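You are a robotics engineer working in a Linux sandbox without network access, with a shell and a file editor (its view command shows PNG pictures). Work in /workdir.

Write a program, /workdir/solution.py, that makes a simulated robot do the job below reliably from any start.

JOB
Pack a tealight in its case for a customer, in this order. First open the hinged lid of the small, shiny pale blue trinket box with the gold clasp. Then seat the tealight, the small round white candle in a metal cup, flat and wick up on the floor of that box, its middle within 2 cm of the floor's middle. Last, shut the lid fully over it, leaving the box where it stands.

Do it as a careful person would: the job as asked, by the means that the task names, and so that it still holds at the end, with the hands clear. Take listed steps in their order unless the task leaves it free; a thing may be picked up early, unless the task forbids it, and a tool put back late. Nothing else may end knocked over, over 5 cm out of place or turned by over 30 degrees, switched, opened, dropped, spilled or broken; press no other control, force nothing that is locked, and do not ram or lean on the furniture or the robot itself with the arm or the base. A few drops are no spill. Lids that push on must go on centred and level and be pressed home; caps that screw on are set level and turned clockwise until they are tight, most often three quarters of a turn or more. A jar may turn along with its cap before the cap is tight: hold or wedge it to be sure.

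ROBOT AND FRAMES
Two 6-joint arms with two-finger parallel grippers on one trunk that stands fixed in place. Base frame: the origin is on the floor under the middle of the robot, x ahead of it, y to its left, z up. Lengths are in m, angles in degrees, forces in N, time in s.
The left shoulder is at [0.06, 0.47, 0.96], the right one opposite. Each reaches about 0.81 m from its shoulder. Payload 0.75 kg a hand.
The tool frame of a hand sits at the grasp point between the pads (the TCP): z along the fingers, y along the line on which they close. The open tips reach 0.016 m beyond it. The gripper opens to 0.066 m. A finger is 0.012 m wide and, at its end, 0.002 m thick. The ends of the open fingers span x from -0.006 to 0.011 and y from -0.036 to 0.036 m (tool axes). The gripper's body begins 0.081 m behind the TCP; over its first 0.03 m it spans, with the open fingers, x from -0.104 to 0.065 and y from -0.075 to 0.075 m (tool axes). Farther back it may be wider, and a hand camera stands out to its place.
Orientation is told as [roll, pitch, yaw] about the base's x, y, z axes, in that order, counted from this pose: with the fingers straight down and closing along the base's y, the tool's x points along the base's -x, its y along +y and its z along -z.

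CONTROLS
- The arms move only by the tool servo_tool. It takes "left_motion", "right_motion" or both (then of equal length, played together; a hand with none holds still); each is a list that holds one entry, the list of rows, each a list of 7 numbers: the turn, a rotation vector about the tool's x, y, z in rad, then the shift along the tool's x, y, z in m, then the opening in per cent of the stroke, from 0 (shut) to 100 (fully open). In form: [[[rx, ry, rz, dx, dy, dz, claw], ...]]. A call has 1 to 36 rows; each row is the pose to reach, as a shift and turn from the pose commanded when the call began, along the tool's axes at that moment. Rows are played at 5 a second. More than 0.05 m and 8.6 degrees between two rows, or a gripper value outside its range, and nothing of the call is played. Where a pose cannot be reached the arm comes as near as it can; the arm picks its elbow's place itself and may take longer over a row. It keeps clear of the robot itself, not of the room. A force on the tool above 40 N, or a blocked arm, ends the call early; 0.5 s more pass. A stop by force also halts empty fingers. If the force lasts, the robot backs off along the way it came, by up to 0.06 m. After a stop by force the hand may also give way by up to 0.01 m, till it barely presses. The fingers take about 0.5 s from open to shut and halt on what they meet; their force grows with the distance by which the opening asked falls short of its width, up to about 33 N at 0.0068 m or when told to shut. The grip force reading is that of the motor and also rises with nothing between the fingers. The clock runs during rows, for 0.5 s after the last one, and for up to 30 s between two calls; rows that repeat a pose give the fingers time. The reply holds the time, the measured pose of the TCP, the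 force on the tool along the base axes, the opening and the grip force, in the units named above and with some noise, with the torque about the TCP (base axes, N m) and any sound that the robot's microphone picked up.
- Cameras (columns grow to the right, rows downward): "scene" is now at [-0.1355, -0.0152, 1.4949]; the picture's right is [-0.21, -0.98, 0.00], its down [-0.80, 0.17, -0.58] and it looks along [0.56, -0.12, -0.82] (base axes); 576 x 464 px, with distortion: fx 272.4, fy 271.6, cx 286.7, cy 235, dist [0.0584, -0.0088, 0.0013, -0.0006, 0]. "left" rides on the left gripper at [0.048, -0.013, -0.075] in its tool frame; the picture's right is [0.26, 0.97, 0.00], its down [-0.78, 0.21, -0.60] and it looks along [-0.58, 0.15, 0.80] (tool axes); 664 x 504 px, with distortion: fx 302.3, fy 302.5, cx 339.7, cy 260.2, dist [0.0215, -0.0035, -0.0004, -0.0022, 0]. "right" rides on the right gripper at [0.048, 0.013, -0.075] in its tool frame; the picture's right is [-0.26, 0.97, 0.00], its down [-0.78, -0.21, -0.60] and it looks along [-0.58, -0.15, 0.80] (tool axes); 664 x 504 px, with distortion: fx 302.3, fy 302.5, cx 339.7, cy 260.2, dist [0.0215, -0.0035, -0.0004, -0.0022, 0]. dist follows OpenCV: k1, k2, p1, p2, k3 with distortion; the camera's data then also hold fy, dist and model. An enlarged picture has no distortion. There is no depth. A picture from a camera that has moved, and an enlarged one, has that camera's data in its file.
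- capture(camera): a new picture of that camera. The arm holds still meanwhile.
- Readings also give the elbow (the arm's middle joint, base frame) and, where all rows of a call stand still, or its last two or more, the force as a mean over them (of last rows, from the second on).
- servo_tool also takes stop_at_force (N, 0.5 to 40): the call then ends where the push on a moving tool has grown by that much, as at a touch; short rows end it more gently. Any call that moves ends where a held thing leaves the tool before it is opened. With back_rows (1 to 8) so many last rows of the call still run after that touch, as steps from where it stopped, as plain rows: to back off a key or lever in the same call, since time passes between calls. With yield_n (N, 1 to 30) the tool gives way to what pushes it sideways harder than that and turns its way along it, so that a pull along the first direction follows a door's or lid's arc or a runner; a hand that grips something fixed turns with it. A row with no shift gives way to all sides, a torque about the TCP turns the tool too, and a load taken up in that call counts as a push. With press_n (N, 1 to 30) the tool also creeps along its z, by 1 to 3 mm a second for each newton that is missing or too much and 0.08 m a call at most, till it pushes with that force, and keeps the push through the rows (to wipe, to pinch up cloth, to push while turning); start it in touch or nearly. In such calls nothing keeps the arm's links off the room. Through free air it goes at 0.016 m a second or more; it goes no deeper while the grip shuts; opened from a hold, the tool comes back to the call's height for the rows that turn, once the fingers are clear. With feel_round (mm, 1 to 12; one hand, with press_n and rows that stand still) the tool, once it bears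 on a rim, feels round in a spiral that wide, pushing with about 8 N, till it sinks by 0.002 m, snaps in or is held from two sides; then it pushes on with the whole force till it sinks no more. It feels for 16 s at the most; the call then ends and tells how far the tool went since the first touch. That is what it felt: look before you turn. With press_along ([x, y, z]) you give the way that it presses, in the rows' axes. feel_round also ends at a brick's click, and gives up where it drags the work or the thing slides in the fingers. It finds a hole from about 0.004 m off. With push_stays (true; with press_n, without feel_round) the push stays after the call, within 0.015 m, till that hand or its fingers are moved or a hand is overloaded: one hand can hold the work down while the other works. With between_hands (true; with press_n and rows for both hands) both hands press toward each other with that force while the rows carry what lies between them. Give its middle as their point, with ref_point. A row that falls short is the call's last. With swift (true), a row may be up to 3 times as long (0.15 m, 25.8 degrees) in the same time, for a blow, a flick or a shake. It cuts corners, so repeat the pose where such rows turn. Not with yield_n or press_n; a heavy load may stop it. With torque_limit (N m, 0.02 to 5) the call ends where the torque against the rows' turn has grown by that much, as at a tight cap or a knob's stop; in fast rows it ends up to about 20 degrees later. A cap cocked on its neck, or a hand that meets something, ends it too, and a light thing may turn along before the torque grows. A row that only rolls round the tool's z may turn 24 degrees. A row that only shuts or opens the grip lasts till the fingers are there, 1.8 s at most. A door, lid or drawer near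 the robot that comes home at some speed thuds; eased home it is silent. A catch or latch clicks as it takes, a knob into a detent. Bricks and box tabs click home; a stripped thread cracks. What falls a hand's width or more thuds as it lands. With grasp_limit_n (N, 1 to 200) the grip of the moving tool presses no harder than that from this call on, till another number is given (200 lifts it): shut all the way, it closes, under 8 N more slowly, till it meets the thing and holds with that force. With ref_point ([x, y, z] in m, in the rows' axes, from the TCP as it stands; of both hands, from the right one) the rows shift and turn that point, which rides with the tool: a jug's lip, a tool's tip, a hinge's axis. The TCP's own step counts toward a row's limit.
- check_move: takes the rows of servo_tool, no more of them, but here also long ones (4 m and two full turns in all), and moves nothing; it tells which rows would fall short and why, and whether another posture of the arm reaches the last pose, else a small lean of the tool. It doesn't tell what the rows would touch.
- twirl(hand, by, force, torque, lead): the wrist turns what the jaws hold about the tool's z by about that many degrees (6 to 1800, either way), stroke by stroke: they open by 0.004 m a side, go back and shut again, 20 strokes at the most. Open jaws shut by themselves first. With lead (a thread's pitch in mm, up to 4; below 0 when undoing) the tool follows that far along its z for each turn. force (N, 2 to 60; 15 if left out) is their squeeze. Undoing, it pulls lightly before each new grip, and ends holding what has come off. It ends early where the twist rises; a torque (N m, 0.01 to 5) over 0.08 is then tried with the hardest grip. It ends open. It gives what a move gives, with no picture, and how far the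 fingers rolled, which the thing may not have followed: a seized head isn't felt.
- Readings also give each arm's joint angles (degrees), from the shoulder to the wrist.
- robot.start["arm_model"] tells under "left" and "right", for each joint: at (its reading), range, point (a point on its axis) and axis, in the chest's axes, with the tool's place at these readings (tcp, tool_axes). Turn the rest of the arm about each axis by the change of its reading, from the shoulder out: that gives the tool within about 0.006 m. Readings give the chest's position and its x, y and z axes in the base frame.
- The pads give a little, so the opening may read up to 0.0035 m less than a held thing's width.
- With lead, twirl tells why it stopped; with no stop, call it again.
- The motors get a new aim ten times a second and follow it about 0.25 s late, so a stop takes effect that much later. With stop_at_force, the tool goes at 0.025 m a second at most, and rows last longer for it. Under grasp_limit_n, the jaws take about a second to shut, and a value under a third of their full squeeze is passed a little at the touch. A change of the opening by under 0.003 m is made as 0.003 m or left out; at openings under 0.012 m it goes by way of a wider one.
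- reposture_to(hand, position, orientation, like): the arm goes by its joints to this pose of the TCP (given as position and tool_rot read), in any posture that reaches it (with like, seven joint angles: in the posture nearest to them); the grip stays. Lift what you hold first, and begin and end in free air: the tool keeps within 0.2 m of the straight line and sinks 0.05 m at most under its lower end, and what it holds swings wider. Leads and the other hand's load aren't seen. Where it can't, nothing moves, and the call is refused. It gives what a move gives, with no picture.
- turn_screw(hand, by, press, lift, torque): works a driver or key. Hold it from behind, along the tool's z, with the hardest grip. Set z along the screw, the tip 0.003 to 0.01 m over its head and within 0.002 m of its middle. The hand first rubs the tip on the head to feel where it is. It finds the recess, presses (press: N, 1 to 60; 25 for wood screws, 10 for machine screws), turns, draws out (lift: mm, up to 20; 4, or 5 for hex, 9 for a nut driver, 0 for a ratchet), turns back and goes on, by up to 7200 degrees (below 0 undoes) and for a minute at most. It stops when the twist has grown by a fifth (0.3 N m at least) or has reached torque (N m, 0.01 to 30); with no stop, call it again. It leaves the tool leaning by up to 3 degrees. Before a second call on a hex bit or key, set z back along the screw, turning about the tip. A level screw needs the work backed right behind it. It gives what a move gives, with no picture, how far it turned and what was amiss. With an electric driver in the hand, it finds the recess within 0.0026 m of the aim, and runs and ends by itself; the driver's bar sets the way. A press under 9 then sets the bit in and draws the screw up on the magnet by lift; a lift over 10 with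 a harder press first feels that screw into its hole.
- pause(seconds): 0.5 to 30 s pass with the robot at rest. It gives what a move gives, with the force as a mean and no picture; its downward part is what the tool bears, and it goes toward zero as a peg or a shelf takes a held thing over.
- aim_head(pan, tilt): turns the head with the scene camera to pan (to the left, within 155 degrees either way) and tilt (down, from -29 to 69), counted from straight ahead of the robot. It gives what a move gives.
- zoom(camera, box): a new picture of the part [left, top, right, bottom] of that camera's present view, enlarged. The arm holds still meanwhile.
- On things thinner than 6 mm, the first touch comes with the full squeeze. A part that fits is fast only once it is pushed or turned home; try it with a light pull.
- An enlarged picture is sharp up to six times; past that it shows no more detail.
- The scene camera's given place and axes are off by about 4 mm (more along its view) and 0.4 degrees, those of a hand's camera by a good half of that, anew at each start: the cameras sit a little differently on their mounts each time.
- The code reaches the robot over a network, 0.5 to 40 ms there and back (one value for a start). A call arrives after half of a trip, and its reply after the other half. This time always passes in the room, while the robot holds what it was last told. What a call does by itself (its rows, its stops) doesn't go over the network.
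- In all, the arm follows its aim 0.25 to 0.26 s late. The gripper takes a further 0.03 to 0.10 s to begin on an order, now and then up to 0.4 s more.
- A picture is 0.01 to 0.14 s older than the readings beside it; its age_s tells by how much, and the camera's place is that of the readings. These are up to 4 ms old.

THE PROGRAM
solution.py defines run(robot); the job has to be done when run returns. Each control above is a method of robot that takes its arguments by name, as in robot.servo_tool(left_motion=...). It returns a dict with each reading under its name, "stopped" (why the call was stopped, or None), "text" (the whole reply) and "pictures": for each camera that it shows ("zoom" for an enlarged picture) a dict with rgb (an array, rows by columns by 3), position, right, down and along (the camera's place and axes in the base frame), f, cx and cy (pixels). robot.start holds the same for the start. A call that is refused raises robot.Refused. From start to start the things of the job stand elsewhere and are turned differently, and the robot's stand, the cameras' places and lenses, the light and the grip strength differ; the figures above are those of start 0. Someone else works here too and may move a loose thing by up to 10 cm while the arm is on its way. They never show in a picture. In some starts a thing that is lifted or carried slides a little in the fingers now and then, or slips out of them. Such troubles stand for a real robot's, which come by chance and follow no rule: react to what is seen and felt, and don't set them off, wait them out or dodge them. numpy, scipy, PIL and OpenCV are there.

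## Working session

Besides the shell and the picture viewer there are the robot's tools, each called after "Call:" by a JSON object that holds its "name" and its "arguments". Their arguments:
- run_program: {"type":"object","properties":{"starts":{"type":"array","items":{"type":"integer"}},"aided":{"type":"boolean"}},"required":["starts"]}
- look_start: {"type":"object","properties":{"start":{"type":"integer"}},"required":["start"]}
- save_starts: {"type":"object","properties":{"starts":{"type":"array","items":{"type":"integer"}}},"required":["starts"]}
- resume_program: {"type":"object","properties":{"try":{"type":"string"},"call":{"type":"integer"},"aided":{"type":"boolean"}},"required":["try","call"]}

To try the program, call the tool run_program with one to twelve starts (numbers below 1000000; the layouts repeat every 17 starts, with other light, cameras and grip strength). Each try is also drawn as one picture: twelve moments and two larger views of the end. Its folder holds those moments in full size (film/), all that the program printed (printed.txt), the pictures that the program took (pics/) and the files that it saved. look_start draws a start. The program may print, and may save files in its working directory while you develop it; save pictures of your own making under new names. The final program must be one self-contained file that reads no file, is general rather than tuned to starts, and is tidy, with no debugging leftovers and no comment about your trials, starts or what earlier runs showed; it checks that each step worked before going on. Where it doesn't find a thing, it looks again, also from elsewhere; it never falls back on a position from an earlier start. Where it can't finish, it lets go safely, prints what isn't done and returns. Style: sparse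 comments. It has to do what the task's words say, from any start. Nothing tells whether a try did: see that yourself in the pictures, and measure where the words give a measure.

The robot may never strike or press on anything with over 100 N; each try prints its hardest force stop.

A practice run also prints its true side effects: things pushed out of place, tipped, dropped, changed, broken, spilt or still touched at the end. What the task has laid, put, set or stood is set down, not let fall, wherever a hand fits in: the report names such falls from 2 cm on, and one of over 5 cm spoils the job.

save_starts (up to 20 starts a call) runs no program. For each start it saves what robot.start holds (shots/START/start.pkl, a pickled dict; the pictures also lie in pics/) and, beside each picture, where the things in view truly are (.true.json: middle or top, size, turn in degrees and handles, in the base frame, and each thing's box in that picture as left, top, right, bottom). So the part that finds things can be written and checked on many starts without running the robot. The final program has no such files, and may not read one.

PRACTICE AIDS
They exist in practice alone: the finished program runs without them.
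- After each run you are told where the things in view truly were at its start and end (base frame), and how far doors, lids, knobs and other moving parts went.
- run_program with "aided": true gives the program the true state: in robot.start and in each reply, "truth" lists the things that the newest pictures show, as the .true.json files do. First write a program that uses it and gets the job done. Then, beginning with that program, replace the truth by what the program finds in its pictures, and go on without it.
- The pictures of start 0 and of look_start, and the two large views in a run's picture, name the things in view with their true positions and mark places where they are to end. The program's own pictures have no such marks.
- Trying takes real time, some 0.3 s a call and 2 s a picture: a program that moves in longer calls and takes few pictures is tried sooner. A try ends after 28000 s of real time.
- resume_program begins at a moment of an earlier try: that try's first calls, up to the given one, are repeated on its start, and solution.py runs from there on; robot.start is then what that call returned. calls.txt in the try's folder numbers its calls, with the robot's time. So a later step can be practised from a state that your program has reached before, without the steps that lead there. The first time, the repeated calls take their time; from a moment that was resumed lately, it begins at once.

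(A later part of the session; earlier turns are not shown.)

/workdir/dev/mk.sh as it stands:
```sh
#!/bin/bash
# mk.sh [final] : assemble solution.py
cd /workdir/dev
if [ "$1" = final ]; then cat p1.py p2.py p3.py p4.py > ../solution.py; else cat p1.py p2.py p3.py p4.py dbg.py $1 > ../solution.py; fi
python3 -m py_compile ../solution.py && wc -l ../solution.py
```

```bash
cd /workdir/dev; cat p4.py; cat dbg.py; cat show.sh
```

```text
# ---------------------------------------------------------------- the job

def cheapest(plans):
    return min(plans, key=lambda plan: plan.cost)


def clearest(fits):
    return max(fits, key=lambda fit: fit.score)


def is_candle(view, fit):
    return fit.score > 0.7 and fit.seen > 30 and wick_contrast(view, fit.position, fit.axes) > 0.06


class Job(Planner):
    HEAD_POSES = ((6, 48), (-16, 52), (28, 50))

    def __init__(self, robot):
        super().__init__()
        self.robot = robot
        self.arms = [Arm(robot, name) for name in ("left", "right")]
        self.head = self.scene = None
        self.candle = None
        self.seated = False

    # Looking with the head

    def zoom(self, point, half):
        reach = half * self.scene.pixels_per_metre(point) * np.array([1, 0.8])
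        middle = np.clip(self.scene.project(point), reach, self.scene.size - reach)
        box = [int(v) for v in np.r_[middle - reach, middle + reach]]
        return View(self.robot.zoom(camera="scene", box=box)["pictures"]["zoom"])

    def overviews(self):
        """Pictures of the counter, each with the middle of the area that it shows."""
        for pan, tilt in self.HEAD_POSES:
            if self.head != (pan, tilt):
                self.robot.aim_head(pan=pan, tilt=tilt)
                self.head, self.scene = (pan, tilt), View(self.robot.capture(camera="scene")["pictures"]["scene"])
            middle = WORK_MIDDLE + [0, 0.012 * (pan - self.HEAD_POSES[0][0]), 0]
            yield self.zoom(middle, 0.44), middle

    def box_near(self, guess, lids):
        view = self.zoom(guess.position + 0.05 * UP, 0.17)
        fit = clearest(fit_box(view, guess.position, guess.axes, lid, guess.position,
                               [0.02, 0.02, 0.004, 0, 0, 10, 4], (24, 16, 10, 6, 4, 3)) for lid in lids)
        ray = fit.position - view.eye
        return view, fit._replace(position=view.eye + ray * (COUNTER - view.eye[2]) / ray[2],
                                  lid=min(fit.lid, LID_OPEN) if fit.lid > 6 else 0.0)

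    def find_box(self):
        lids = (0, LID_OPEN) if self.box else (0,)
        if self.box:
            _, fit = self.box_near(self.box, lids)
            if fit.score > 0.5:
                self.box = fit
                return
        for overview, middle in self.overviews():
            guess = clearest(box_guesses(overview, middle, WORK_HALF, lid)[0] for lid in lids)
            view, fit = self.box_near(guess, [guess.lid])
            if fit.score < 0.45:
                continue
            if fit.lid < 20:
                axes = max((fit.axes, fit.axes @ turn("Z", 180)), key=lambda a: clasp_contrast(view, fit.position, a))
                _, fit = self.box_near(fit._replace(axes=axes), [0])
            self.box = fit
            return
        raise Setback("the trinket box is not to be seen")

    def candle_in(self, overview, middle):
        for guess in candle_guesses(overview, middle + UP * CANDLE_HEIGHT, WORK_HALF, 3):
            view = self.zoom(guess, 0.1)
            fit = fit_candle(view, guess, np.eye(3), [0.01, 0.01, 0, 0, 0, 0], (14, 9, 6, 4))
            if is_candle(view, fit):
                self.note_candle(fit.position)
                return True
        return False

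    def note_candle(self, point):
        self.candle = np.r_[point[:2], COUNTER + FLOOR * self.in_box(point)]

    def find_candle(self):
        for k, (overview, middle) in enumerate(self.overviews()):
            found = self.candle_in(overview, middle)
            if k == 0 and self.box.lid < 20:
                shapes = [candle_points(self.candle + UP * CANDLE_HEIGHT, np.eye(3))] if found else []
                self.clutter = Clutter(overview, self.box, box_corners(self.box) + shapes)
            if found:
                return
        behind = self.box.position + 0.12 * unit((self.box.position - self.scene.eye) * [1, 1, 0])
        for spot in ([] if self.candle is None else [self.candle]) + [self.box.position, behind]:
            if self.candle_from_above(spot):
                return
        raise Setback("no tealight that stands wick up is to be seen")

    # Looking with a hand

    def candle_from_above(self, spot):
        arm = min(self.arms, key=lambda arm: length(spot - arm.shoulder))
        outward = spot - arm.shoulder
        axes = tool_axes(np.degrees(np.arctan2(outward[1], outward[0])), 0)
        self.travel(arm, self.viewpoint(arm, spot + 0.14 * UP, axes, spot + 0.05 * ring(12), 0.04))
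        view = arm.look()
        for guess in candle_guesses(view, spot + UP * CANDLE_HEIGHT, (0.2, 0.2)):
            fit = fit_candle(view, guess, np.eye(3), [0.01] * 3 + [0] * 3, (10, 6, 4, 3))
            if is_candle(view, fit):
                self.note_candle(fit.position)
                return True
        return False

    def sight_box(self, arm, view, rough):
        """Learn where the hand is from how the box looks to it; returns the size of the correction."""
        position, axes = arm.pose()
        box = self.box
        if arm.load is not None:
            view.hidden = arm.blind_spots(arm.load)
        if rough:
            offsets, doubt, reaches = np.vstack([np.zeros(3), 0.016 * ring(6)]), [0.012] * 3 + [3] * 3, (30, 20, 12, 8, 5, 3)
        else:
            offsets, doubt, reaches = np.zeros((1, 3)), [0.004] * 3 + [0.8] * 3, (20, 12, 8, 5, 3)
        fit = clearest(fit_box(view, box.position + offset, box.axes, box.lid, position + offset,
                               doubt + [1 if box.lid else 0], reaches)
                       for offset in offsets @ view.axes.T)
        if fit.score < 0.4:
            raise Setback("the box is not where it was")
        spin = box.axes @ fit.axes.T
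        arm.correct(box.position + spin @ (position - fit.position), spin @ axes)
        return length(arm.pose()[0] - position)

    def sight_candle(self, arm, view, rough):
        if self.in_box(self.candle):
            self.sight_box(arm, view, rough)
        top = self.candle + UP * CANDLE_HEIGHT
        for guess in [top] + candle_guesses(view, top, (0.06, 0.06), 3):
            fit = fit_candle(view, guess, np.eye(3), [0.01] * 3 + [2, 2, 0], (20, 12, 8, 5, 3))
            if is_candle(view, fit):
                self.note_candle(fit.position)
                if not self.in_box(self.candle):
                    arm.shift = arm.shift + UP * (top[2] - fit.position[2])
                return length(fit.position - top)
        raise Setback("the tealight is not where it was")

    def sight_load(self, arm, view):
        """Check that the tealight is still held, and find how it lies between the fingers."""
        if not arm.holds(2 * CANDLE_RADIUS):
            raise Setback("the tealight has slipped from the fingers")
        position, axes = arm.pose()
        rim = arm.load[:12]
        frame = axes @ np.c_[unit(rim[0] - rim[6]), unit(rim[3] - rim[9]), unit(rim[0] - arm.load[12])]
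        fit = fit_candle(view, position + axes @ rim.mean(0), frame, [0.004] * 3 + [6] * 3, (30, 20, 12, 8, 5, 3))
        if fit.score > 0.6:
            arm.load = (candle_points(fit.position, fit.axes) - position) @ axes

    # Moving

    def travel(self, arm, joints):
        for other in self.arms:
            if other is not arm:
                self.park(other)
        arm.parked = False
        arm.settle(self.route(arm, joints, 0.04 if arm.load is None else 0.022), tolerance=0.004)

    def park(self, arm):
        if not arm.parked:
            if self.clutter:
                arm.follow(self.route(arm, arm.home, 0.05), 0.04)
            arm.reposture(arm.home)
            arm.parked = True

    def line_up(self, arms, planning, marks, sight, gap=None):
        """Bring a hand to the start of the best plan, and fit the plan to what its camera sees."""
        plan = cheapest(planning(arm, None) for arm in arms)
        for _ in range(3):
            arm = plan.arm
            if gap is not None and arm.opening != gap:
                arm.open_to(gap)
            self.travel(arm, self.viewpoint(arm, plan.position[0], plan.axes[0], marks, 0.03 if gap else 0.02))
            sight(arm, arm.look(), True)
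            plan = planning(arm, plan.x)
            other = cheapest(planning(arm, None) for arm in arms) if plan.cost > 50 else plan
            if other.cost > 0.6 * plan.cost:
                break
            plan = other
        for _ in range(3):
            if plan.cost > 500:
                raise Setback("no hand can get there safely")
            self.travel(arm, arm.inverse(plan.position[0], plan.axes[0])[0])
            change = sight(arm, arm.look(), False)
            plan = planning(arm, plan.x)
            if change < 0.008:
                return plan
        raise Setback("the hand could not be lined up")

    def back_off(self, arm):
        if arm.way_out is not None:
            way, arm.way_out = arm.way_out, None
            arm.follow(way, 0.015)

    def box_marks(self):
        corners = box_corners(self.box)
        return np.vstack([corners[0][1::2], corners[1][1::2], corners[3][1::2]])

    def swing_lid(self, first, last):
        plan = self.line_up(self.arms, lambda arm, near: self.swing(arm, first, last, near),
                            self.box_marks(), self.sight_box, 0.046)
        arm = plan.arm
        arm.way_out = arm.inverse(plan.position[:1], plan.axes[:1])[0]
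        arm.settle(np.vstack([arm.way_out, arm.line(plan.position[1], plan.axes[1])[-1:]]), 0.012)
        arm.grip(PINCH_FORCE, TAB_WIDTH)
        way = arm.inverse(plan.position, plan.axes)[0]
        arm.way_out = None
        arm.follow(way[2:-1], 0.012)
        self.box = self.box._replace(lid=LID_OPEN if last > first else 0.0)
        arm.open_to(0.042)
        arm.follow(way[-1:], 0.015)

    def pick_up(self, arm, tilt):
        marks = self.box_marks() if self.in_box(self.candle) else self.candle + 0.025 * ring(12)
        plan = self.line_up([arm], lambda arm, near: self.handling(arm, self.candle, True, tilt, near), marks,
                            self.sight_candle, RELEASE_GAP + 0.004 if self.in_box(self.candle) else STROKE)
        way = arm.inverse(plan.position, plan.axes)[0]
        arm.way_out = way[-2::-1]
        arm.settle(way, 0.012)
        arm.grip(GRIP_FORCE, 2 * CANDLE_RADIUS)
        position, axes = arm.pose()
        arm.load = (candle_points(self.candle + UP * CANDLE_HEIGHT, np.eye(3)) - position) @ axes
        self.back_off(arm)
        self.sight_load(arm, arm.look())

    def set_down(self, arm, foot):
        def planning(arm, near):
            return self.handling(arm, foot, False, None, near)

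        def sight(arm, view, rough):
            self.sight_load(arm, view)
            return self.sight_box(arm, view, rough)

        if self.in_box(foot):
            plan = self.line_up([arm], planning, self.box_marks(), sight)
        else:
            plan = planning(arm, None)
            self.travel(arm, arm.inverse(plan.position[0], plan.axes[0])[0])
            self.sight_load(arm, arm.look())
            plan = planning(arm, plan.x)
        way = arm.inverse(plan.position, plan.axes)[0]
        arm.way_out = way[-2::-1]
        arm.settle(way[:-1], 0.012, 0.002)
        for height in np.arange(-0.002 if self.in_box(foot) else 0.008, -0.015, -0.003):
            arm.follow(arm.inverse(plan.position[-1:] + height * UP, plan.axes[-1:])[0], 0.005)
            if arm.pose()[0][2] > plan.position[-1, 2] + height + 0.0025:
                break
        arm.open_to(RELEASE_GAP)
        self.candle, arm.load = foot, None
        self.back_off(arm)

    def hand_over_spot(self, giver, taker, tilt):
        """A free place on the counter that both hands reach."""
        spots = self.clutter.free_spots(0.04)
        spots = spots[self.box_distance(spots + 0.07 * UP, self.box.lid)[0] > 0.055]
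        chosen = []
        for spot in spots[np.argsort(np.maximum(length(spots - giver.shoulder), length(spots - taker.shoulder)))]:
            if len(chosen) < 6 and all(length(spot - other) > 0.04 for other in chosen):
                chosen.append(spot)
        if not chosen:
            raise Setback("there is no room to pass the tealight on")
        plans = [(self.handling(giver, spot, True), self.handling(taker, spot, True, tilt), spot) for spot in chosen]
        give, _, spot = min(plans, key=lambda entry: entry[0].cost + entry[1].cost)
        return spot, give.x[1]

    def seat_candle(self):
        floor = self.box.position + UP * FLOOR
        puts = [self.handling(arm, floor, False) for arm in self.arms]
        takes = [self.handling(put.arm, self.candle, True, put.x[1]) for put in puts]
        detour = [40 + take.cost for take in takes[::-1]]
        k = int(np.argmin([put.cost + min(take.cost, extra) for put, take, extra in zip(puts, takes, detour)]))
        arm, other, tilt = self.arms[k], self.arms[1 - k], puts[k].x[1]
        if takes[k].cost > detour[k]:
            spot, giving_tilt = self.hand_over_spot(other, arm, tilt)
            self.pick_up(other, giving_tilt)
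            self.set_down(other, spot)
        self.pick_up(arm, tilt)
        self.set_down(arm, floor)
        self.sight_candle(arm, arm.look(), False)
        if length(self.candle - floor) > 0.014:
            raise Setback("the tealight is off the middle of the floor")
        self.seated = True

    def let_go(self):
        """Free the hands after a setback, without dropping anything."""
        for arm in self.arms:
            if arm.load is not None and arm.holds(2 * CANDLE_RADIUS):
                self.back_off(arm)
                self.set_down(arm, self.candle)
            elif not arm.parked:
                arm.load = None
                arm.open_to(max(arm.opening, RELEASE_GAP))
                self.back_off(arm)

    def advance(self):
        """Look at how things stand and do the next step; returns True when none is left."""
        for arm in self.arms:
            self.park(arm)
        self.find_box()
        is_open = self.box.lid > 80
        if self.seated and self.box.lid == 0:
            return True
        if self.seated:
            self.swing_lid(self.box.lid, -0.5)
            return False
        self.find_candle()
        if is_open:
            self.seat_candle()
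        else:
            self.swing_lid(self.box.lid, LID_OPEN - 2)
        return False

    def left_to_do(self):
        steps = ["open the lid", "seat the tealight", "shut the lid"]
        return ", ".join(steps[2 if self.seated else 1 if self.box and self.box.lid > 80 else 0:])


def run(robot):
    job = Job(robot)
    troubled = False
    for _ in range(TRIES):
        try:
            if troubled:
                job.let_go()
            troubled = False
            if job.advance():
                print("The tealight is packed and the lid is shut.")
                return
        except (Setback, robot.Refused) as trouble:
            print(f"Setback: {trouble}.")
            troubled = True
    try:
        job.let_go()
        for arm in job.arms:
            job.park(arm)
    except (Setback, robot.Refused) as trouble:
        print(f"Setback: {trouble}.")
    print(f"Not done: {job.left_to_do()}.")


# ---------------------------------------------------------------- dev only
import pickle, traceback, time
np.set_printoptions(suppress=True, precision=1, linewidth=220)
LOG = []; MOVES = []; SAVED = []; OUT = open('dbg.txt', 'w'); NOW = [0.0, 0]; FITS = []
def say(*a): print(f'[{NOW[0]:5.1f} c{NOW[1]}]', *a, file=OUT, flush=True)
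class Spy:
    def __init__(s, r): s.r = r; s.start = r.start; s.Refused = r.Refused
    def __getattr__(s, n):
        def f(**k):
            o = getattr(s.r, n)(**k); NOW[0] = o.get('time_s', NOW[0]); NOW[1] += 1; LOG.append((n, k, o))
            if 'heard' in o['text'] or o['stopped']: say('!!', n, o['stopped'], [l for l in o['text'].split('\n') if 'heard' in l])
            return o
        return f
_fit_edges = fit_edges
def fit_edges(view, image, edges, *a):
    f = _fit_edges(view, image, edges, *a); FITS.append((view, edges, f)); return f
def overlay(tag):
    if not FITS: return
    view = FITS[-1][0]; im = view.rgb[..., ::-1].copy(); im[view.hidden > .5] = im[view.hidden > .5] // 2 + np.array([0, 0, 40], 'u1')
    best = {}
    SAVED.append((tag, NOW[1], {k: getattr(view, k) for k in ('rgb', 'eye', 'axes', 'focal', 'middle', 'dist')}, view.hidden > .5, [(getattr(e, '__qualname__', ''), tuple(f)) for v, e, f in FITS if v is view]))
    for v, e, f in FITS:
        key = getattr(e, '__qualname__', '')
        if v is view and (key not in best or f.score > best[key][1].score): best[key] = (e, f)
    txt = ''
    for key, (e, f) in best.items():
        P = e((view.eye - f.position) @ f.axes, f.lid)[0]
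        for u in view.project(f.position + P @ f.axes.T): cv2.circle(im, tuple(int(round(x)) for x in u), 1, (0, 0, 255), -1)
        txt += f' {f.score:.2f}/{f.seen:.0f}' + (f' lid {f.lid:.1f}' if 'box' in key else f' wick {wick_contrast(view, f.position, f.axes):.2f}')
    cv2.putText(im, txt, (5, im.shape[0] - 10), 0, .65, (0, 255, 0), 2); cv2.imwrite(f'o{NOW[1]:03d}_{tag}.jpg', im); FITS.clear()
    return txt
def wrap(cls, name, after):
    f = getattr(cls, name)
    def g(s, *a, **k):
        r = None
        try:
            r = f(s, *a, **k); return r
        finally: after(s, r, *a, **k)
    setattr(cls, name, g)
def rv(R): return np.degrees(Rotation.from_matrix(R).as_rotvec())
def cal(arm): return f'{arm.name[0]} shift {arm.shift*1e3} lean {rv(arm.lean)} roll {rv(arm.roll)[2]:.1f}'
def yaw(R): return round(float(np.degrees(np.arctan2(R[1, 0], R[0, 0]))), 1)
wrap(Job, 'box_near', lambda s, r, *a: say('box_near', overlay('scene'), r and (r[1].position*1e3, yaw(r[1].axes))))
wrap(Job, 'candle_in', lambda s, r, *a: say('candle_in', r, overlay('cand'), s.candle is not None and s.candle*1e3))
wrap(Job, 'candle_from_above', lambda s, r, *a: say('above', r, overlay('above'), s.candle is not None and s.candle*1e3))
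wrap(Job, 'sight_box', lambda s, r, arm, v, rough: say('sight_box', int(rough), overlay('box'), r and round(r*1e3, 1), cal(arm)))
wrap(Job, 'sight_candle', lambda s, r, arm, v, rough: say('sight_candle', int(rough), overlay('candle'), r and round(r*1e3, 1), s.candle*1e3, 'rel', (s.candle-s.box.position)@s.box.axes*1e3, cal(arm)))
wrap(Job, 'sight_load', lambda s, r, arm, v: say('sight_load', overlay('load'), arm.load is not None and (arm.load.mean(0)*1e3, unit(arm.load[0]-arm.load[12])*57.3), 'gap', arm.gap))
wrap(Job, 'line_up', lambda s, r, *a: r and say('PLAN', r.arm.name, round(r.cost), r.x*np.where(np.abs(r.x) < .02, 1e3, 1), 'stretch', r.arm.inverse(r.position, r.axes)[1].max().round(3)))
wrap(Job, 'hand_over_spot', lambda s, r, *a: say('spot', r and (r[0]*1e3, r[1])))
wrap(Arm, 'grip', lambda s, r, *a: say('grip', s.name, s.gap, LOG[-1][2][s.name+'_finger_force']))
wrap(Arm, 'open_to', lambda s, r, g: say('open', g, s.gap))
def _fol(s, r, way, step=.025):
    MOVES.append((s.name, NOW[1], step, r, s.aim.copy(), s.joints.copy(), np.array(way[-1]), s.opening))
    if step <= .012: say('  follow', step, 'miss', (s.pose()[0]-s.pose(np.array(way[-1]))[0])*1e3, 'z', round(s.pose()[0][2]*1e3, 1), 'dq', s.joints-way[-1], 'gap', s.gap, 'F', LOG[-1][2][s.name+'_force'])
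wrap(Arm, 'follow', _fol)
_init = Setback.__init__
def _sb(s, m): say('SETBACK', m); _init(s, m)
Setback.__init__ = _sb
_run = run
def run(robot):
    try: _run(Spy(robot))
    except Exception: traceback.print_exc(file=OUT); traceback.print_exc(limit=-2)
    finally:
        say('end'); pickle.dump((robot.start, LOG), open('log.pkl', 'wb')); pickle.dump((MOVES, SAVED), open('dbg.pkl', 'wb'))
#!/bin/bash
for r in "$@"; do echo "== $r"; grep -vE "follow 0.012|\] open " /workdir/runs/$r/dbg.txt | sed -E 's/array\(//g; s/ +/ /g; s/\[ /[/g' | cut -c1-170; done
```

```bash
cd /workdir/dev; bash mk.sh
```

```text
1176 ../solution.py
```

Call:
{"name": "run_program", "arguments": {"starts": [1,2,3,4,6,7], "aided": true}}

```text
start 1: the program ran to its end; ended at 237 s after 154 calls; force stops 0; side effects: none; picture: runs/013_start1/film.png
truly, at the start (base frame, m): blue trinket box lid middle [0.457, -0.035, 0.971], turned to -0.0 degrees (shut 0.0, open 105.0); tealight middle [0.584, 0.269, 0.928], turned -102.0 degrees; blue trinket box middle [0.457, -0.035, 0.942], turned -107.0 degrees
truly, at the end (base frame, m): blue trinket box lid middle [0.476, -0.007, 0.971], turned to -0.0 degrees (shut 0.0, open 105.0); tealight middle [0.48, -0.006, 0.933], turned -136.0 degrees; trinket blue top [0.476, -0.007, 0.925], turned -90.0 degrees
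truly, parts that move: blue trinket box lid turns from 0 (shut) to 105 (open) degrees: -0 at the start, -0 to 102.2 on the way, -0 at the end; purple gift box lid turns from 0 (shut) to 115 (open) degrees: 0.1 at the start, 0.1 to 0.1 on the way, 0.1 at the end; spray bottle trigger turns from 0 (shut) to 20 (open) degrees: -0 at the start, -0 to -0 on the way, -0 at the end
Setback: the right arm was stopped: stopped in row 16 (right hand): the held thing left the tool; the commanded pose is now the measured one.
Setback: the trinket box is not to be seen.
Setback: the trinket box is not to be seen.
Setback: the trinket box is not to be seen.
Setback: the trinket box is not to be seen.
Setback: the box is not where it was.
Setback: the right arm was stopped: stopped in row 25 (right hand): the held thing left the tool; the commanded pose is now the measured one.
The tealight is packed and the lid is shut.

start 2: the program ran to its end; ended at 217 s after 93 calls; force stops 0; side effects: none; picture: runs/013_start2/film.png
truly, at the start (base frame, m): blue trinket box lid middle [0.409, -0.07, 0.971], turned to -0.0 degrees (shut 0.0, open 105.0); tealight middle [0.408, 0.28, 0.928], turned -149.0 degrees; blue trinket box middle [0.409, -0.07, 0.942], turned 144.0 degrees; purple gift box lid middle [0.658, 0.17, 1.036], turned to 0.1 degrees (shut 0.0, open 115.0); gift box middle [0.664, 0.17, 0.977], turned -90.0 degrees
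truly, at the end (base frame, m): blue trinket box lid middle [0.414, -0.092, 0.971], turned to -0.0 degrees (shut 0.0, open 105.0); tealight middle [0.412, -0.093, 0.933], turned -50.0 degrees; orange-handled panda mug middle [0.676, 0.345, 0.96], turned -90.0 degrees
truly, parts that move: blue trinket box lid turns from 0 (shut) to 105 (open) degrees: -0 at the start, -0 to 91 on the way, -0 at the end; purple gift box lid turns from 0 (shut) to 115 (open) degrees: 0.1 at the start, 0.1 to 0.1 on the way, 0.1 at the end; spray bottle trigger turns from 0 (shut) to 20 (open) degrees: -0 at the start, -0 to -0 on the way, -0 at the end
Setback: the right arm was stopped: stopped in row 22 (right hand): the held thing left the tool; the commanded pose is now the measured one.
Setback: the tealight is not where it was.
The tealight is packed and the lid is shut.

start 3: the program ran to its end; ended at 134 s after 62 calls; force stops 0; side effects: none; picture: runs/013_start3/film.png
truly, at the start (base frame, m): blue trinket box lid middle [0.448, -0.008, 0.971], turned to -0.0 degrees (shut 0.0, open 105.0); tealight middle [0.295, 0.07, 0.928], turned -174.0 degrees; blue trinket box middle [0.448, -0.008, 0.942], turned -143.0 degrees; purple gift box lid middle [0.597, 0.17, 1.036], turned to 0.1 degrees (shut 0.0, open 115.0); gift box middle [0.603, 0.17, 0.977], turned -90.0 degrees
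truly, at the end (base frame, m): blue trinket box lid middle [0.445, -0.001, 0.971], turned to -0.0 degrees (shut 0.0, open 105.0); orange-handled panda mug middle [0.615, 0.345, 0.96], turned -90.0 degrees; sponge middle [0.62, -0.3, 0.936]; purple gift box lid middle [0.597, 0.17, 1.036], turned to 0.1 degrees (shut 0.0, open 115.0); artificial tulip middle [0.636, 0.766, 0.935], turned -90.0 degrees
truly, parts that move: blue trinket box lid turns from 0 (shut) to 105 (open) degrees: -0 at the start, -0 to 105 on the way, -0 at the end; purple gift box lid turns from 0 (shut) to 115 (open) degrees: 0.1 at the start, 0.1 to 0.1 on the way, 0.1 at the end; spray bottle trigger turns from 0 (shut) to 20 (open) degrees: -0 at the start, -0 to -0 on the way, -0 at the end
Setback: the left arm was stopped: stopped in row 26 (left hand): the held thing left the tool; the commanded pose is now the measured one.
The tealight is packed and the lid is shut.

start 4: the program ran to its end; ended at 156 s after 162 calls; force stops 0; side effects: none; picture: runs/013_start4/film.png
truly, at the start (base frame, m): blue trinket box lid middle [0.429, 0.05, 0.971], turned to -0.0 degrees (shut 0.0, open 105.0); tealight middle [0.347, 0.192, 0.928], turned -44.0 degrees; purple gift box lid middle [0.561, 0.17, 1.036], turned to 0.1 degrees (shut 0.0, open 115.0); blue trinket box middle [0.429, 0.05, 0.942], turned 172.0 degrees; gift box middle [0.567, 0.17, 0.977], turned -90.0 degrees; sponge middle [0.57, -0.3, 0.936]; orange-handled panda mug middle [0.579, 0.345, 0.96], turned -90.0 degrees; water jug middle [0.65, -0.56, 1.005], turned 110.0 degrees; spray bottle trigger middle [0.693, -0.33, 1.145], turned to -0.0 degrees (shut 0.0, open 20.0)
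truly, at the end (base frame, m): blue trinket box lid middle [0.426, 0.015, 1.01], turned to 76.7 degrees (shut 0.0, open 105.0); tealight middle [0.347, 0.192, 0.928], turned -44.0 degrees; trinket blue top [0.431, 0.054, 0.925], turned 172.0 degrees; orange-handled panda mug middle [0.579, 0.345, 0.96], turned -90.0 degrees; sponge middle [0.57, -0.3, 0.936]; water jug middle [0.65, -0.56, 1.005], turned 110.0 degrees; artificial tulip middle [0.586, 0.766, 0.935], turned -90.0 degrees; purple gift box lid middle [0.561, 0.17, 1.036], turned to 0.1 degrees (shut 0.0, open 115.0); spray bottle trigger middle [0.693, -0.33, 1.145], turned to -0.0 degrees (shut 0.0, open 20.0); gift box middle [0.567, 0.17, 0.977], turned -90.0 degrees
truly, parts that move: blue trinket box lid turns from 0 (shut) to 105 (open) degrees: -0 at the start, -0 to 76.7 on the way, 76.7 at the end; purple gift box lid turns from 0 (shut) to 115 (open) degrees: 0.1 at the start, 0.1 to 0.1 on the way, 0.1 at the end; spray bottle trigger turns from 0 (shut) to 20 (open) degrees: -0 at the start, -0 to -0 on the way, -0 at the end
Setback: the left arm was stopped: stopped in row 20 (left hand): the held thing left the tool; the commanded pose is now the measured one.
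Setback: the trinket box is not to be seen.
Setback: the trinket box is not to be seen.
Setback: the trinket box is not to be seen.
Setback: the trinket box is not to be seen.
Setback: the trinket box is not to be seen.
Setback: the trinket box is not to be seen.
Setback: the trinket box is not to be seen.
Setback: the trinket box is not to be seen.
Setback: the trinket box is not to be seen.
Setback: the trinket box is not to be seen.
Setback: the trinket box is not to be seen.
Not done: open the lid, seat the tealight, shut the lid.

start 6: the program ran to its end; ended at 153 s after 68 calls; force stops 0; side effects: none; picture: runs/013_start6/film.png
truly, at the start (base frame, m): blue trinket box lid middle [0.388, -0.066, 0.971], turned to -0.0 degrees (shut 0.0, open 105.0); tealight middle [0.402, 0.273, 0.928], turned 149.0 degrees; blue trinket box middle [0.388, -0.066, 0.942], turned 158.0 degrees; purple gift box lid middle [0.642, 0.22, 1.036], turned to 0.1 degrees (shut 0.0, open 115.0); gift box middle [0.648, 0.22, 0.977], turned -90.0 degrees
truly, at the end (base frame, m): blue trinket box lid middle [0.386, -0.067, 0.971], turned to -0.0 degrees (shut 0.0, open 105.0); tealight middle [0.384, -0.07, 0.933], turned -143.0 degrees; trinket blue top [0.386, -0.068, 0.925], turned 160.0 degrees; orange-handled panda mug middle [0.66, 0.395, 0.96], turned -90.0 degrees; purple gift box lid middle [0.642, 0.22, 1.036], turned to 0.1 degrees (shut 0.0, open 115.0)
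truly, parts that move: blue trinket box lid turns from 0 (shut) to 105 (open) degrees: -0 at the start, -0 to 105 on the way, -0 at the end; purple gift box lid turns from 0 (shut) to 115 (open) degrees: 0.1 at the start, 0.1 to 0.1 on the way, 0.1 at the end; spray bottle trigger turns from 0 (shut) to 20 (open) degrees: -0 at the start, -0 to -0 on the way, -0 at the end
The tealight is packed and the lid is shut.

start 7: the program ran to its end; ended at 205 s after 93 calls; force stops 0; side effects: none; picture: runs/013_start7/film.png
truly, at the start (base frame, m): blue trinket box lid middle [0.454, -0.083, 0.971], turned to -0.0 degrees (shut 0.0, open 105.0); tealight middle [0.365, 0.212, 0.928], turned -147.0 degrees; blue trinket box middle [0.454, -0.083, 0.942], turned 176.0 degrees; purple gift box lid middle [0.605, 0.17, 1.036], turned to 0.1 degrees (shut 0.0, open 115.0); gift box middle [0.611, 0.17, 0.977], turned -90.0 degrees
truly, at the end (base frame, m): blue trinket box lid middle [0.456, -0.085, 0.971], turned to -0.0 degrees (shut 0.0, open 105.0); trinket blue top [0.456, -0.086, 0.925], turned 178.0 degrees; orange-handled panda mug middle [0.623, 0.345, 0.96], turned -90.0 degrees; sponge middle [0.62, -0.3, 0.936]; artificial tulip middle [0.636, 0.766, 0.935], turned -90.0 degrees; purple gift box lid middle [0.605, 0.17, 1.036], turned to 0.1 degrees (shut 0.0, open 115.0)
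truly, parts that move: blue trinket box lid turns from 0 (shut) to 105 (open) degrees: -0 at the start, -0 to 101.4 on the way, -0 at the end; purple gift box lid turns from 0 (shut) to 115 (open) degrees: 0.1 at the start, 0.1 to 0.1 on the way, 0.1 at the end; spray bottle trigger turns from 0 (shut) to 20 (open) degrees: -0 at the start, -0 to -0 on the way, -0 at the end
Setback: the left arm was stopped: stopped in row 16 (left hand): the held thing left the tool; the commanded pose is now the measured one.
The tealight is packed and the lid is shut.
```

```bash
cd /workdir/dev; bash show.sh 013_start1 | head -70; echo; bash show.sh 013_start4 | head -24
```

```text
== 013_start1
[3.9 c6] box_near 0.94/198 lid 0.6 ([454.4, -36.9, 920. ]), 163.5)
[3.9 c7] box_near 0.94/198 lid 0.8 ([454.1, -36.8, 920. ]), 163.4)
[3.9 c9] candle_in True 0.97/60 wick 0.75 [580. 265.9 920. ]
[18.0 c13] sight_box 1 0.84/111 lid 0.0 7.0 r shift [-4.3 1.2 5.4] lean [-0.9 -3.8 0.2] roll 0.7
[24.7 c16] sight_box 0 0.73/72 lid 0.0 1.4 r shift [-3.4 1.5 4.4] lean [-0.9 -3.8 0.1] roll 0.5
[24.7 c16] PLAN right 4 [40.3 55.7 70.3 -0.1 3.2 180. ] stretch 0.574
[29.4 c18] grip right 0.0241 3.5
[33.2 c19] !! servo_tool stopped in row 16 (right hand): the held thing left the tool; the commanded pose is now the measured one []
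[33.2 c19] SETBACK the right arm was stopped: stopped in row 16 (right hand): the held thing left the tool; the commanded pose is now the measured one
[40.7 c23] box_near 0.42/187 lid 104.6 ([453.2, -43.9, 920. ]), 166.2)
[40.7 c25] box_near 0.42/196 lid -1.1 ([444. , -44.1, 920. ]), -13.9)
[44.3 c29] box_near 0.44/197 lid -3.7 ([446.9, -45. , 920. ]), -13.1)
[48.0 c33] box_near 0.32/214 lid 105.4 ([442.3, -24. , 920. ]), 76.8)
[48.0 c33] SETBACK the trinket box is not to be seen
[48.0 c34] box_near 0.49/207 lid 104.8 ([453.6, -44.6, 920. ]), 166.3)
[51.5 c38] box_near 0.41/196 lid -1.0 ([443.7, -44.1, 920. ]), -13.9)
[55.0 c42] box_near 0.42/197 lid -2.0 ([444.3, -44.6, 920. ]), -13.6)
[58.4 c46] box_near 0.28/214 lid 105.4 ([442.4, -23.9, 920. ]), 76.6)
[58.4 c46] SETBACK the trinket box is not to be seen
[58.4 c47] box_near 0.49/207 lid 104.9 ([453.6, -44.6, 920. ]), 166.3)
[61.7 c51] box_near 0.42/196 lid -2.3 ([445.6, -44.4, 920. ]), -13.7)
[65.4 c55] box_near 0.44/197 lid -2.9 ([445.7, -44.8, 920. ]), -13.3)
[69.1 c59] box_near 0.28/215 lid 105.3 ([441.9, -24.1, 920. ]), 77.3)
[69.1 c59] SETBACK the trinket box is not to be seen
[69.1 c60] box_near 0.50/207 lid 104.7 ([453.6, -44.6, 920. ]), 166.4)
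[72.6 c64] box_near 0.42/196 lid -4.3 ([448.6, -44.9, 920. ]), -13.4)
[76.2 c68] box_near 0.43/197 lid -4.2 ([448. , -45.2, 920. ]), -13.0)
[80.0 c72] box_near 0.28/214 lid 105.3 ([442.1, -24.1, 920. ]), 77.1)
[80.0 c72] SETBACK the trinket box is not to be seen
[80.0 c73] box_near 0.45/187 lid 105.0 ([453.7, -44.5, 920. ]), 166.2)
[83.6 c77] box_near 0.42/196 lid -1.8 ([445. , -44.3, 920. ]), -13.8)
[86.8 c81] box_near 0.46/197 lid -5.0 ([449.1, -45.3, 920. ]), -12.8)
[86.8 c82] box_near 0.48/196 lid -6.2 ([450.9, -45.6, 920. ]), -12.5)
[90.0 c86] candle_in True 0.98/60 wick 0.68 [579.8 265.9 920. ]
[98.1 c88] SETBACK the box is not where it was
[98.1 c88] sight_box 1 0.09/121 lid 0.0 None r shift [-3.4 1.5 4.4] lean [-0.9 -3.8 0.1] roll 0.5
[104.7 c90] !! servo_tool None ['heard: thud']
[105.4 c92] box_near 0.34/193 lid -1.8 ([469.2, -44.2, 920. ]), -3.9)
[105.4 c94] box_near 0.80/193 lid 0.6 ([470.7, -11. , 920. ]), 176.3)
[105.4 c95] box_near 0.76/193 lid 1.0 ([469.8, -11.1, 920. ]), 176.3)
[105.4 c97] candle_in True 0.98/60 wick 0.69 [579.7 265.9 920. ]
[119.0 c100] sight_box 1 0.89/104 lid 0.0 1.3 r shift [-3.4 0.7 3.4] lean [-1.3 -3.5 -0.8] roll 0.2
[124.8 c102] sight_box 0 0.73/73 lid 0.0 1.1 r shift [-2.5 1.3 3.5] lean [-1.3 -3.5 -0.8] roll 0.1
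[124.8 c102] PLAN right 4 [38.8 56.9 75.7 -0.1 1.5 180. ] stretch 0.571
[131.4 c106] grip right 0.0241 3.5
[148.1 c112] box_near 0.66/206 lid 98.7 ([471.1, -7.9, 920. ]), 179.4)
[148.1 c114] candle_in True 0.98/60 wick 0.69 [579.7 265.9 920. ]
[156.2 c116] sight_candle 1 0.89/60 wick 0.69 2.5 [581. 264.1 920. ] rel [-107.2 -273.1 0. ] l shift [0. 0. -1.1] lean [0. 0. 0.] roll 0.0
[165.1 c121] sight_candle 0 0.93/60 wick 0.68 1.0 [581.4 265. 920. ] rel [-107.6 -274. 0. ] l shift [0. 0. -1.2] lean [0. 0. 0.] roll 0.0
[165.1 c121] PLAN left 0 [30.5 23.9 0.1 -0.1 0. 0. ] stretch 0.556
[170.0 c123] grip left 0.0374 11.8
[171.9 c125] sight_load 0.88/39 wick 0.66 ([5.1, 0.5, 11.7]), [-23.6, 4.2, -52. ])) gap 0.0374
[179.1 c128] sight_load 0.93/39 wick 1.00 ([4.5, 0.6, 12.4]), [-23.4, 4.5, -52.1])) gap 0.0374
[179.1 c128] sight_box 1 0.89/92 lid 98.8 2.7 l shift [-1.8 -1.5 -2.6] lean [2.4 -1.7 1.7] roll 4.7
[184.8 c130] sight_load 0.81/39 wick 0.71 ([4.6, 0.6, 12.5]), [-22.8, 4.5, -52.4])) gap 0.0374
[184.8 c130] sight_box 0 0.78/64 lid 99.3 1.3 l shift [-0.7 -0.9 -2.4] lean [2.2 -2.1 1.5] roll 4.6
[184.8 c130] PLAN left 15 [-6.1 24.1 -3. 5. 1.4 0.7] stretch 0.59
[190.1 c134] follow 0.005 miss [-0.3 -0.6 3.5] z 950.0 dq [-0.2 -0.5 0.5 0.5 -0.5 -0.6] gap 0.0374 F [1.1, -1.7, 4.8]
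[193.4 c137] sight_box 0 0.87/96 lid 99.2 1.8 l shift [-2.2 0. -1.8] lean [2.1 -2.3 1.4] roll 4.4
[193.4 c137] sight_candle 0 0.98/60 wick 0.68 1.5 [472.1 -7.3 925. ] rel [-1. -0.6 5. ] l shift [-2.2 0. -1.8] lean [2.1 -2.3 1.4] roll 4.4
[199.8 c140] box_near 0.67/206 lid 98.8 ([471. , -7.9, 920. ]), 179.5)
[212.0 c144] sight_box 1 0.90/58 lid 99.2 10.4 r shift [-10.8 7.4 5.1] lean [0.2 -5.5 -0.6] roll -0.4
[217.8 c146] sight_box 0 0.84/33 lid 99.1 2.4 r shift [-12.3 6. 6.3] lean [0. -5.5 -0.5] roll -0.6
[217.8 c146] PLAN right 4 [41.3 58.5 75.2 0.2 1.9 180. ] stretch 0.573
[223.6 c149] grip right 0.0241 2.3
[229.3 c150] !! servo_tool stopped in row 25 (right hand): the held thing left the tool; the commanded pose is now the measured one ['heard: thud']
[229.3 c150] SETBACK the right arm was stopped: stopped in row 25 (right hand): the held thing left the tool; the commanded pose is now the measured one
[236.9 c154] box_near 0.80/193 lid 1.1 ([472.5, -8.5, 920. ]), 179.8)
[236.9 c154] end

== 013_start4
[3.6 c6] box_near 0.69/200 lid 0.6 ([435.9, 41.3, 920. ]), -99.0)
[3.6 c7] box_near 0.73/207 lid -0.7 ([436.8, 41.1, 920. ]), 80.9)
[3.6 c9] candle_in True 0.98/60 wick 0.78 [354.7 183. 920. ]
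[14.5 c12] sight_box 1 0.90/121 lid 0.0 11.9 l shift [6.3 -6.6 7.7] lean [-4.2 3.1 -0.4] roll 0.8
[20.2 c14] sight_box 0 0.91/80 lid 0.0 2.8 l shift [6.6 -5.6 5. ] lean [-4.1 3.2 -0.5] roll 0.4
[20.2 c14] PLAN left 4 [6.6 30.3 53.3 -2.4 -0.1 180. ] stretch 0.572
[26.0 c17] grip left 0.024 4.3
[31.6 c18] !! servo_tool stopped in row 20 (left hand): the held thing left the tool; the commanded pose is now the measured one []
[31.6 c18] SETBACK the left arm was stopped: stopped in row 20 (left hand): the held thing left the tool; the commanded pose is now the measured one
[38.9 c22] box_near 0.35/207 lid 0.1 ([427.1, 45.4, 920. ]), 81.5)
[38.9 c24] box_near 0.37/199 lid -0.2 ([427.7, 45.6, 920. ]), -98.5)
[42.4 c28] box_near 0.36/200 lid -0.9 ([423.5, 42.3, 920. ]), -98.6)
[46.0 c32] box_near 0.38/199 lid 0.3 ([428.9, 49. , 920. ]), -98.6)
[46.0 c32] SETBACK the trinket box is not to be seen
[46.0 c33] box_near 0.36/207 lid -0.5 ([429.3, 49. , 920. ]), 81.4)
[49.4 c37] box_near 0.37/199 lid -0.1 ([427.8, 45.6, 920. ]), -98.5)
[53.0 c41] box_near 0.37/200 lid -0.7 ([423.3, 42.3, 920. ]), -98.6)
[56.6 c45] box_near 0.38/199 lid 0.2 ([428.9, 49.1, 920. ]), -98.6)
[56.6 c45] SETBACK the trinket box is not to be seen
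[56.6 c46] box_near 0.36/207 lid -0.4 ([429.1, 49. , 920. ]), 81.4)
[60.1 c50] box_near 0.37/199 lid -0.0 ([427.8, 45.6, 920. ]), -98.6)
[63.7 c54] box_near 0.20/182 lid 106.7 ([443.5, 39.5, 920. ]), -27.3)
[67.6 c58] box_near 0.38/199 lid 0.2 ([428.9, 49. , 920. ]), -98.6)
```

```bash
cd /workdir/runs; for s in 1 2 3 4 6 7; do echo == $s; grep -E "follow 0.012|PLAN|grip|!!|SETB" 013_start$s/dbg.txt | sed -E 's/ +/ /g; s/\[ /[/g' | cut -c1-200 | grep -B3 -A1 -E "!!" | head -24; done
```

```text
== 1
[24.7 c16] PLAN right 4 [40.3 55.7 70.3 -0.1 3.2 180. ] stretch 0.574
[26.5 c17] follow 0.012 miss [0.1 0.7 -0.8] z 976.0 dq [-0. 0.1 -0. 0.1 -0.2 0.3] gap 0.0459 F [-1.2, 0.9, 6.2]
[29.4 c18] grip right 0.0241 3.5
[33.2 c19] !! servo_tool stopped in row 16 (right hand): the held thing left the tool; the commanded pose is now the measured one []
[33.2 c19] SETBACK the right arm was stopped: stopped in row 16 (right hand): the held thing left the tool; the commanded pose is now the measured one
--
[69.1 c59] SETBACK the trinket box is not to be seen
[80.0 c72] SETBACK the trinket box is not to be seen
[98.1 c88] SETBACK the box is not where it was
[104.7 c90] !! servo_tool None ['heard: thud']
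[124.8 c102] PLAN right 4 [38.8 56.9 75.7 -0.1 1.5 180. ] stretch 0.571
--
[219.7 c147] follow 0.012 miss [-0.8 1.7 -3.1] z 1065.3 dq [0.1 0.2 0.3 -0.4 -0.2 0.7] gap 0.0459 F [0.5, 0.3, 4.6]
[220.6 c148] follow 0.012 miss [-0.1 0.4 -0. ] z 1068.3 dq [0. 0.2 -0.4 0.2 0.3 -0.3] gap 0.0459 F [1.6, 0.9, -5.5]
[223.6 c149] grip right 0.0241 2.3
[229.3 c150] !! servo_tool stopped in row 25 (right hand): the held thing left the tool; the commanded pose is now the measured one ['heard: thud']
[229.3 c150] SETBACK the right arm was stopped: stopped in row 25 (right hand): the held thing left the tool; the commanded pose is now the measured one
== 2
[22.7 c14] PLAN right 6 [-17.6 -36.6 -54.5 -0.1 -0.8 0. ] stretch 0.574
[24.5 c15] follow 0.012 miss [0.5 -0.6 0.7] z 978.2 dq [-0.1 0.1 -0.4 0.2 0.5 -0.5] gap 0.046 F [14.5, 16.4, 6.4]
[27.4 c16] grip right 0.0239 2.9
[32.9 c17] !! servo_tool stopped in row 22 (right hand): the held thing left the tool; the commanded pose is now the measured one []
[32.9 c17] SETBACK the right arm was stopped: stopped in row 22 (right hand): the held thing left the tool; the commanded pose is now the measured one
--
[192.5 c84] follow 0.012 miss [-1.8 0.8 0.9] z 1072.5 dq [0.2 -0. -0.1 0. 0.3 -0.1] gap 0.0459 F [12.6, 11.6, 3.6]
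[193.5 c85] follow 0.012 miss [-0.3 -0.7 1. ] z 1072.6 dq [-0.1 -0. -0.1 0.1 0.3 -0.4] gap 0.0459 F [13.5, 10.7, 4.5]
[196.4 c86] grip right 0.0238 4.6
[203.7 c87] !! servo_tool None ['heard: thud']
[203.7 c87] follow 0.012 miss [0.8 -0.9 -1.5] z 973.9 dq [-0. -0.3 0.8 -0.2 -0.7 0.4] gap 0.0239 F [-12.0, -15.2, -0.1]
== 3
[116.0 c55] follow 0.012 miss [0.8 0.2 -2. ] z 1065.7 dq [0.1 0.3 -0.4 -0.3 0.5 0.2] gap 0.0458 F [-0.7, 1.5, -10.3]
[116.9 c56] follow 0.012 miss [0.7 0.4 -0.9] z 1066.8 dq [0.1 0.1 -0.1 -0.3 0.1 0.2] gap 0.0458 F [20.2, -22.2, 4.9]
[119.8 c57] grip left 0.0237 4.4
[126.7 c58] !! servo_tool stopped in row 26 (left hand): the held thing left the tool; the commanded pose is now the measured one ['heard: thud']
[126.7 c58] SETBACK the left arm was stopped: stopped in row 26 (left hand): the held thing left the tool; the commanded pose is now the measured one
== 4
[22.2 c15] follow 0.012 miss [0.8 0.4 1. ] z 978.2 dq [-0. 0.2 -0.5 0.3 0.4 0.1] gap 0.0461 F [3.7, -3.0, 6.1]
[23.1 c16] follow 0.012 miss [-0.7 -0.1 -0.7] z 976.6 dq [-0. 0.2 -0.2 -0.1 0.3 0.1] gap 0.0461 F [-0.7, -0.2, -4.6]
[26.0 c17] grip left 0.024 4.3
[31.6 c18] !! servo_tool stopped in row 20 (left hand): the held thing left the tool; the commanded pose is now the measured one []
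[31.6 c18] SETBACK the left arm was stopped: stopped in row 20 (left hand): the held thing left the tool; the commanded pose is now the measured one
== 6
[127.7 c59] follow 0.012 miss [-0.9 -0.9 3.5] z 1069.8 dq [-0. -0.4 -0.1 -0.1 0.3 0.1] gap 0.046 F [0.6, -0.5, -9.7]
[128.7 c60] follow 0.012 miss [-1.1 1.2 -0.7] z 1065.6 dq [0.3 0.1 0. -0.2 -0. -0.1] gap 0.046 F [1.8, 0.7, 7.1]
[131.6 c61] grip right 0.0239 4.1
[138.9 c62] !! servo_tool None ['heard: thud']
[138.9 c62] follow 0.012 miss [0.5 -0.7 1.5] z 976.9 dq [-0.2 -0.3 0.3 0.2 -0.2 0.1] gap 0.0239 F [-10.0, -15.2, -0.8]
== 7
[187.9 c86] PLAN left 8 [42.7 64.8 85.3 0.8 6.7 180. ] stretch 0.584
[189.7 c87] follow 0.012 miss [0.3 0.7 -0.1] z 1065.9 dq [0. -0.2 0.5 -0.5 -0.2 0.5] gap 0.046 F [3.9, -2.5, 5.6]
[192.7 c88] grip left 0.023 3.6
[196.8 c89] !! servo_tool stopped in row 16 (left hand): the held thing left the tool; the commanded pose is now the measured one []
[196.8 c89] SETBACK the left arm was stopped: stopped in row 16 (left hand): the held thing left the tool; the commanded pose is now the measured one
[196.8 c89] follow 0.012 miss [-2.1 -39.2 75.6] z 1051.4 dq [0.1 -3.3 3.6 -24.1 -11. 10.3] gap 0.0211 F [2.5, -1.0, 1.9]
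[198.2 c90] !! servo_tool None ['heard: thud']
```

```bash
cd /workdir/runs; ls 013_start4 013_start4/film 013_start4/pics | head -70; cat 013_start4/calls.txt | sed -n 14,22p | cut -c1-220; python3 - <<'E'
import pickle
for s in (1,2,3,4,7):
    st,LOG=pickle.load(open(f'/workdir/runs/013_start{s}/log.pkl','rb'))
    for i,(n,k,o) in enumerate(LOG):
        if o['stopped']:
            h=[x for x in k if x.endswith('motion')][0][:-7]
            print(s,i+1,o['stopped'][:30],len(k[h+'_motion'][0]),o[h+'_finger_gap'],o[h+'_finger_force'],o[h+'_force'])
            for j in (i-1,i,i+1,i+2):
                t=LOG[j][2].get('truth')
                if t: print('   ',j+1,[(x['name'][:20],x.get('middle'),x.get('turn'), {k:v for k,v in x.items() if 'deg' in k or 'ang' in k}) for x in t if 'trinket' in x['name']])
E
```

```text
013_start4:
calls.txt
dbg.pkl
dbg.txt
film
film.png
log.pkl
o006_scene.jpg
o007_scene.jpg
o009_cand.jpg
o012_box.jpg
o014_box.jpg
o022_scene.jpg
o024_scene.jpg
o028_scene.jpg
o032_scene.jpg
o033_scene.jpg
o037_scene.jpg
o041_scene.jpg
o045_scene.jpg
o046_scene.jpg
o050_scene.jpg
o054_scene.jpg
o058_scene.jpg
o059_scene.jpg
o063_scene.jpg
o067_scene.jpg
o071_scene.jpg
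o072_scene.jpg
o076_scene.jpg
o080_scene.jpg
o084_scene.jpg
o085_scene.jpg
o089_scene.jpg
o093_scene.jpg
o097_scene.jpg
o098_scene.jpg
o102_scene.jpg
o106_scene.jpg
o110_scene.jpg
o111_scene.jpg
o115_scene.jpg
o119_scene.jpg
o123_scene.jpg
o124_scene.jpg
o128_scene.jpg
o132_scene.jpg
o136_scene.jpg
o137_scene.jpg
o141_scene.jpg
o145_scene.jpg
o149_scene.jpg
o150_scene.jpg
o154_scene.jpg
o158_scene.jpg
o162_scene.jpg
pics
printed.txt
solution.py

013_start4/film:
00_0s.png
01_26s.png
02_42s.png
03_57s.png
04_68s.png
05_82s.png
06_93s.png
07_107s.png
08_118s.png
14 20.2 s capture
15 22.2 s servo_tool
16 23.1 s servo_tool
17 26.0 s servo_tool
18 31.6 s servo_tool
19 32.9 s servo_tool
20 38.1 s servo_tool
21 38.9 s reposture_to
22 38.9 s zoom
1 19 stopped in row 16 (right hand) 34 0.0222 3.3 [6.3, 15.8, 4.7]
    18 [('blue trinket box lid', None, None, {}), ('trinket blue', None, None, {}), ('blue trinket box', None, None, {})]
    19 [('blue trinket box lid', None, None, {}), ('trinket blue', None, None, {}), ('blue trinket box', None, None, {})]
    20 [('blue trinket box lid', None, None, {}), ('trinket blue', None, None, {}), ('blue trinket box', None, None, {})]
    21 [('blue trinket box lid', None, None, {}), ('trinket blue', None, None, {})]
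1 150 stopped in row 25 (right hand) 34 0.0129 0.0 [-4.5, -10.1, -3.6]
    149 [('blue trinket box lid', None, None, {}), ('trinket blue', None, None, {}), ('blue trinket box', None, None, {})]
    150 [('blue trinket box lid', None, None, {}), ('trinket blue', None, None, {}), ('blue trinket box', None, None, {})]
    151 [('blue trinket box lid', None, None, {}), ('trinket blue', None, None, {}), ('blue trinket box', None, None, {})]
    152 [('blue trinket box lid', None, None, {}), ('trinket blue', None, None, {})]
2 17 stopped in row 22 (right hand) 34 0.0222 2.7 [-0.3, 0.3, -1.1]
    16 [('blue trinket box lid', None, None, {}), ('blue trinket box', None, None, {})]
    17 [('blue trinket box lid', None, None, {}), ('blue trinket box', None, None, {})]
    18 [('blue trinket box lid', None, None, {}), ('blue trinket box', None, None, {})]
    19 [('blue trinket box lid', None, None, {})]
3 58 stopped in row 26 (left hand): 34 0.0 12.0 [4.7, -6.2, 3.9]
    57 [('blue trinket box lid', None, None, {}), ('trinket blue', None, None, {}), ('blue trinket box', None, None, {})]
    58 [('blue trinket box lid', None, None, {}), ('trinket blue', None, None, {}), ('blue trinket box', None, None, {})]
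    59 [('blue trinket box lid', None, None, {}), ('trinket blue', None, None, {}), ('blue trinket box', None, None, {})]
    60 [('blue trinket box lid', None, None, {}), ('trinket blue', None, None, {})]
4 18 stopped in row 20 (left hand): 34 0.0 11.2 [9.1, -6.7, 6.4]
    17 [('blue trinket box lid', None, None, {}), ('blue trinket box', None, None, {})]
    18 [('blue trinket box lid', None, None, {}), ('blue trinket box', None, None, {})]
    19 [('blue trinket box lid', None, None, {}), ('blue trinket box', None, None, {})]
    20 [('blue trinket box lid', None, None, {})]
7 89 stopped in row 16 (left hand): 34 0.0211 2.1 [2.5, -1.0, 1.9]
    88 [('blue trinket box lid', None, None, {}), ('trinket blue', None, None, {}), ('blue trinket box', None, None, {})]
    89 [('blue trinket box lid', None, None, {}), ('trinket blue', None, None, {}), ('blue trinket box', None, None, {})]
    90 [('blue trinket box lid', None, None, {}), ('trinket blue', None, None, {}), ('blue trinket box', None, None, {})]
    91 [('blue trinket box lid', None, None, {}), ('trinket blue', None, None, {})]
```

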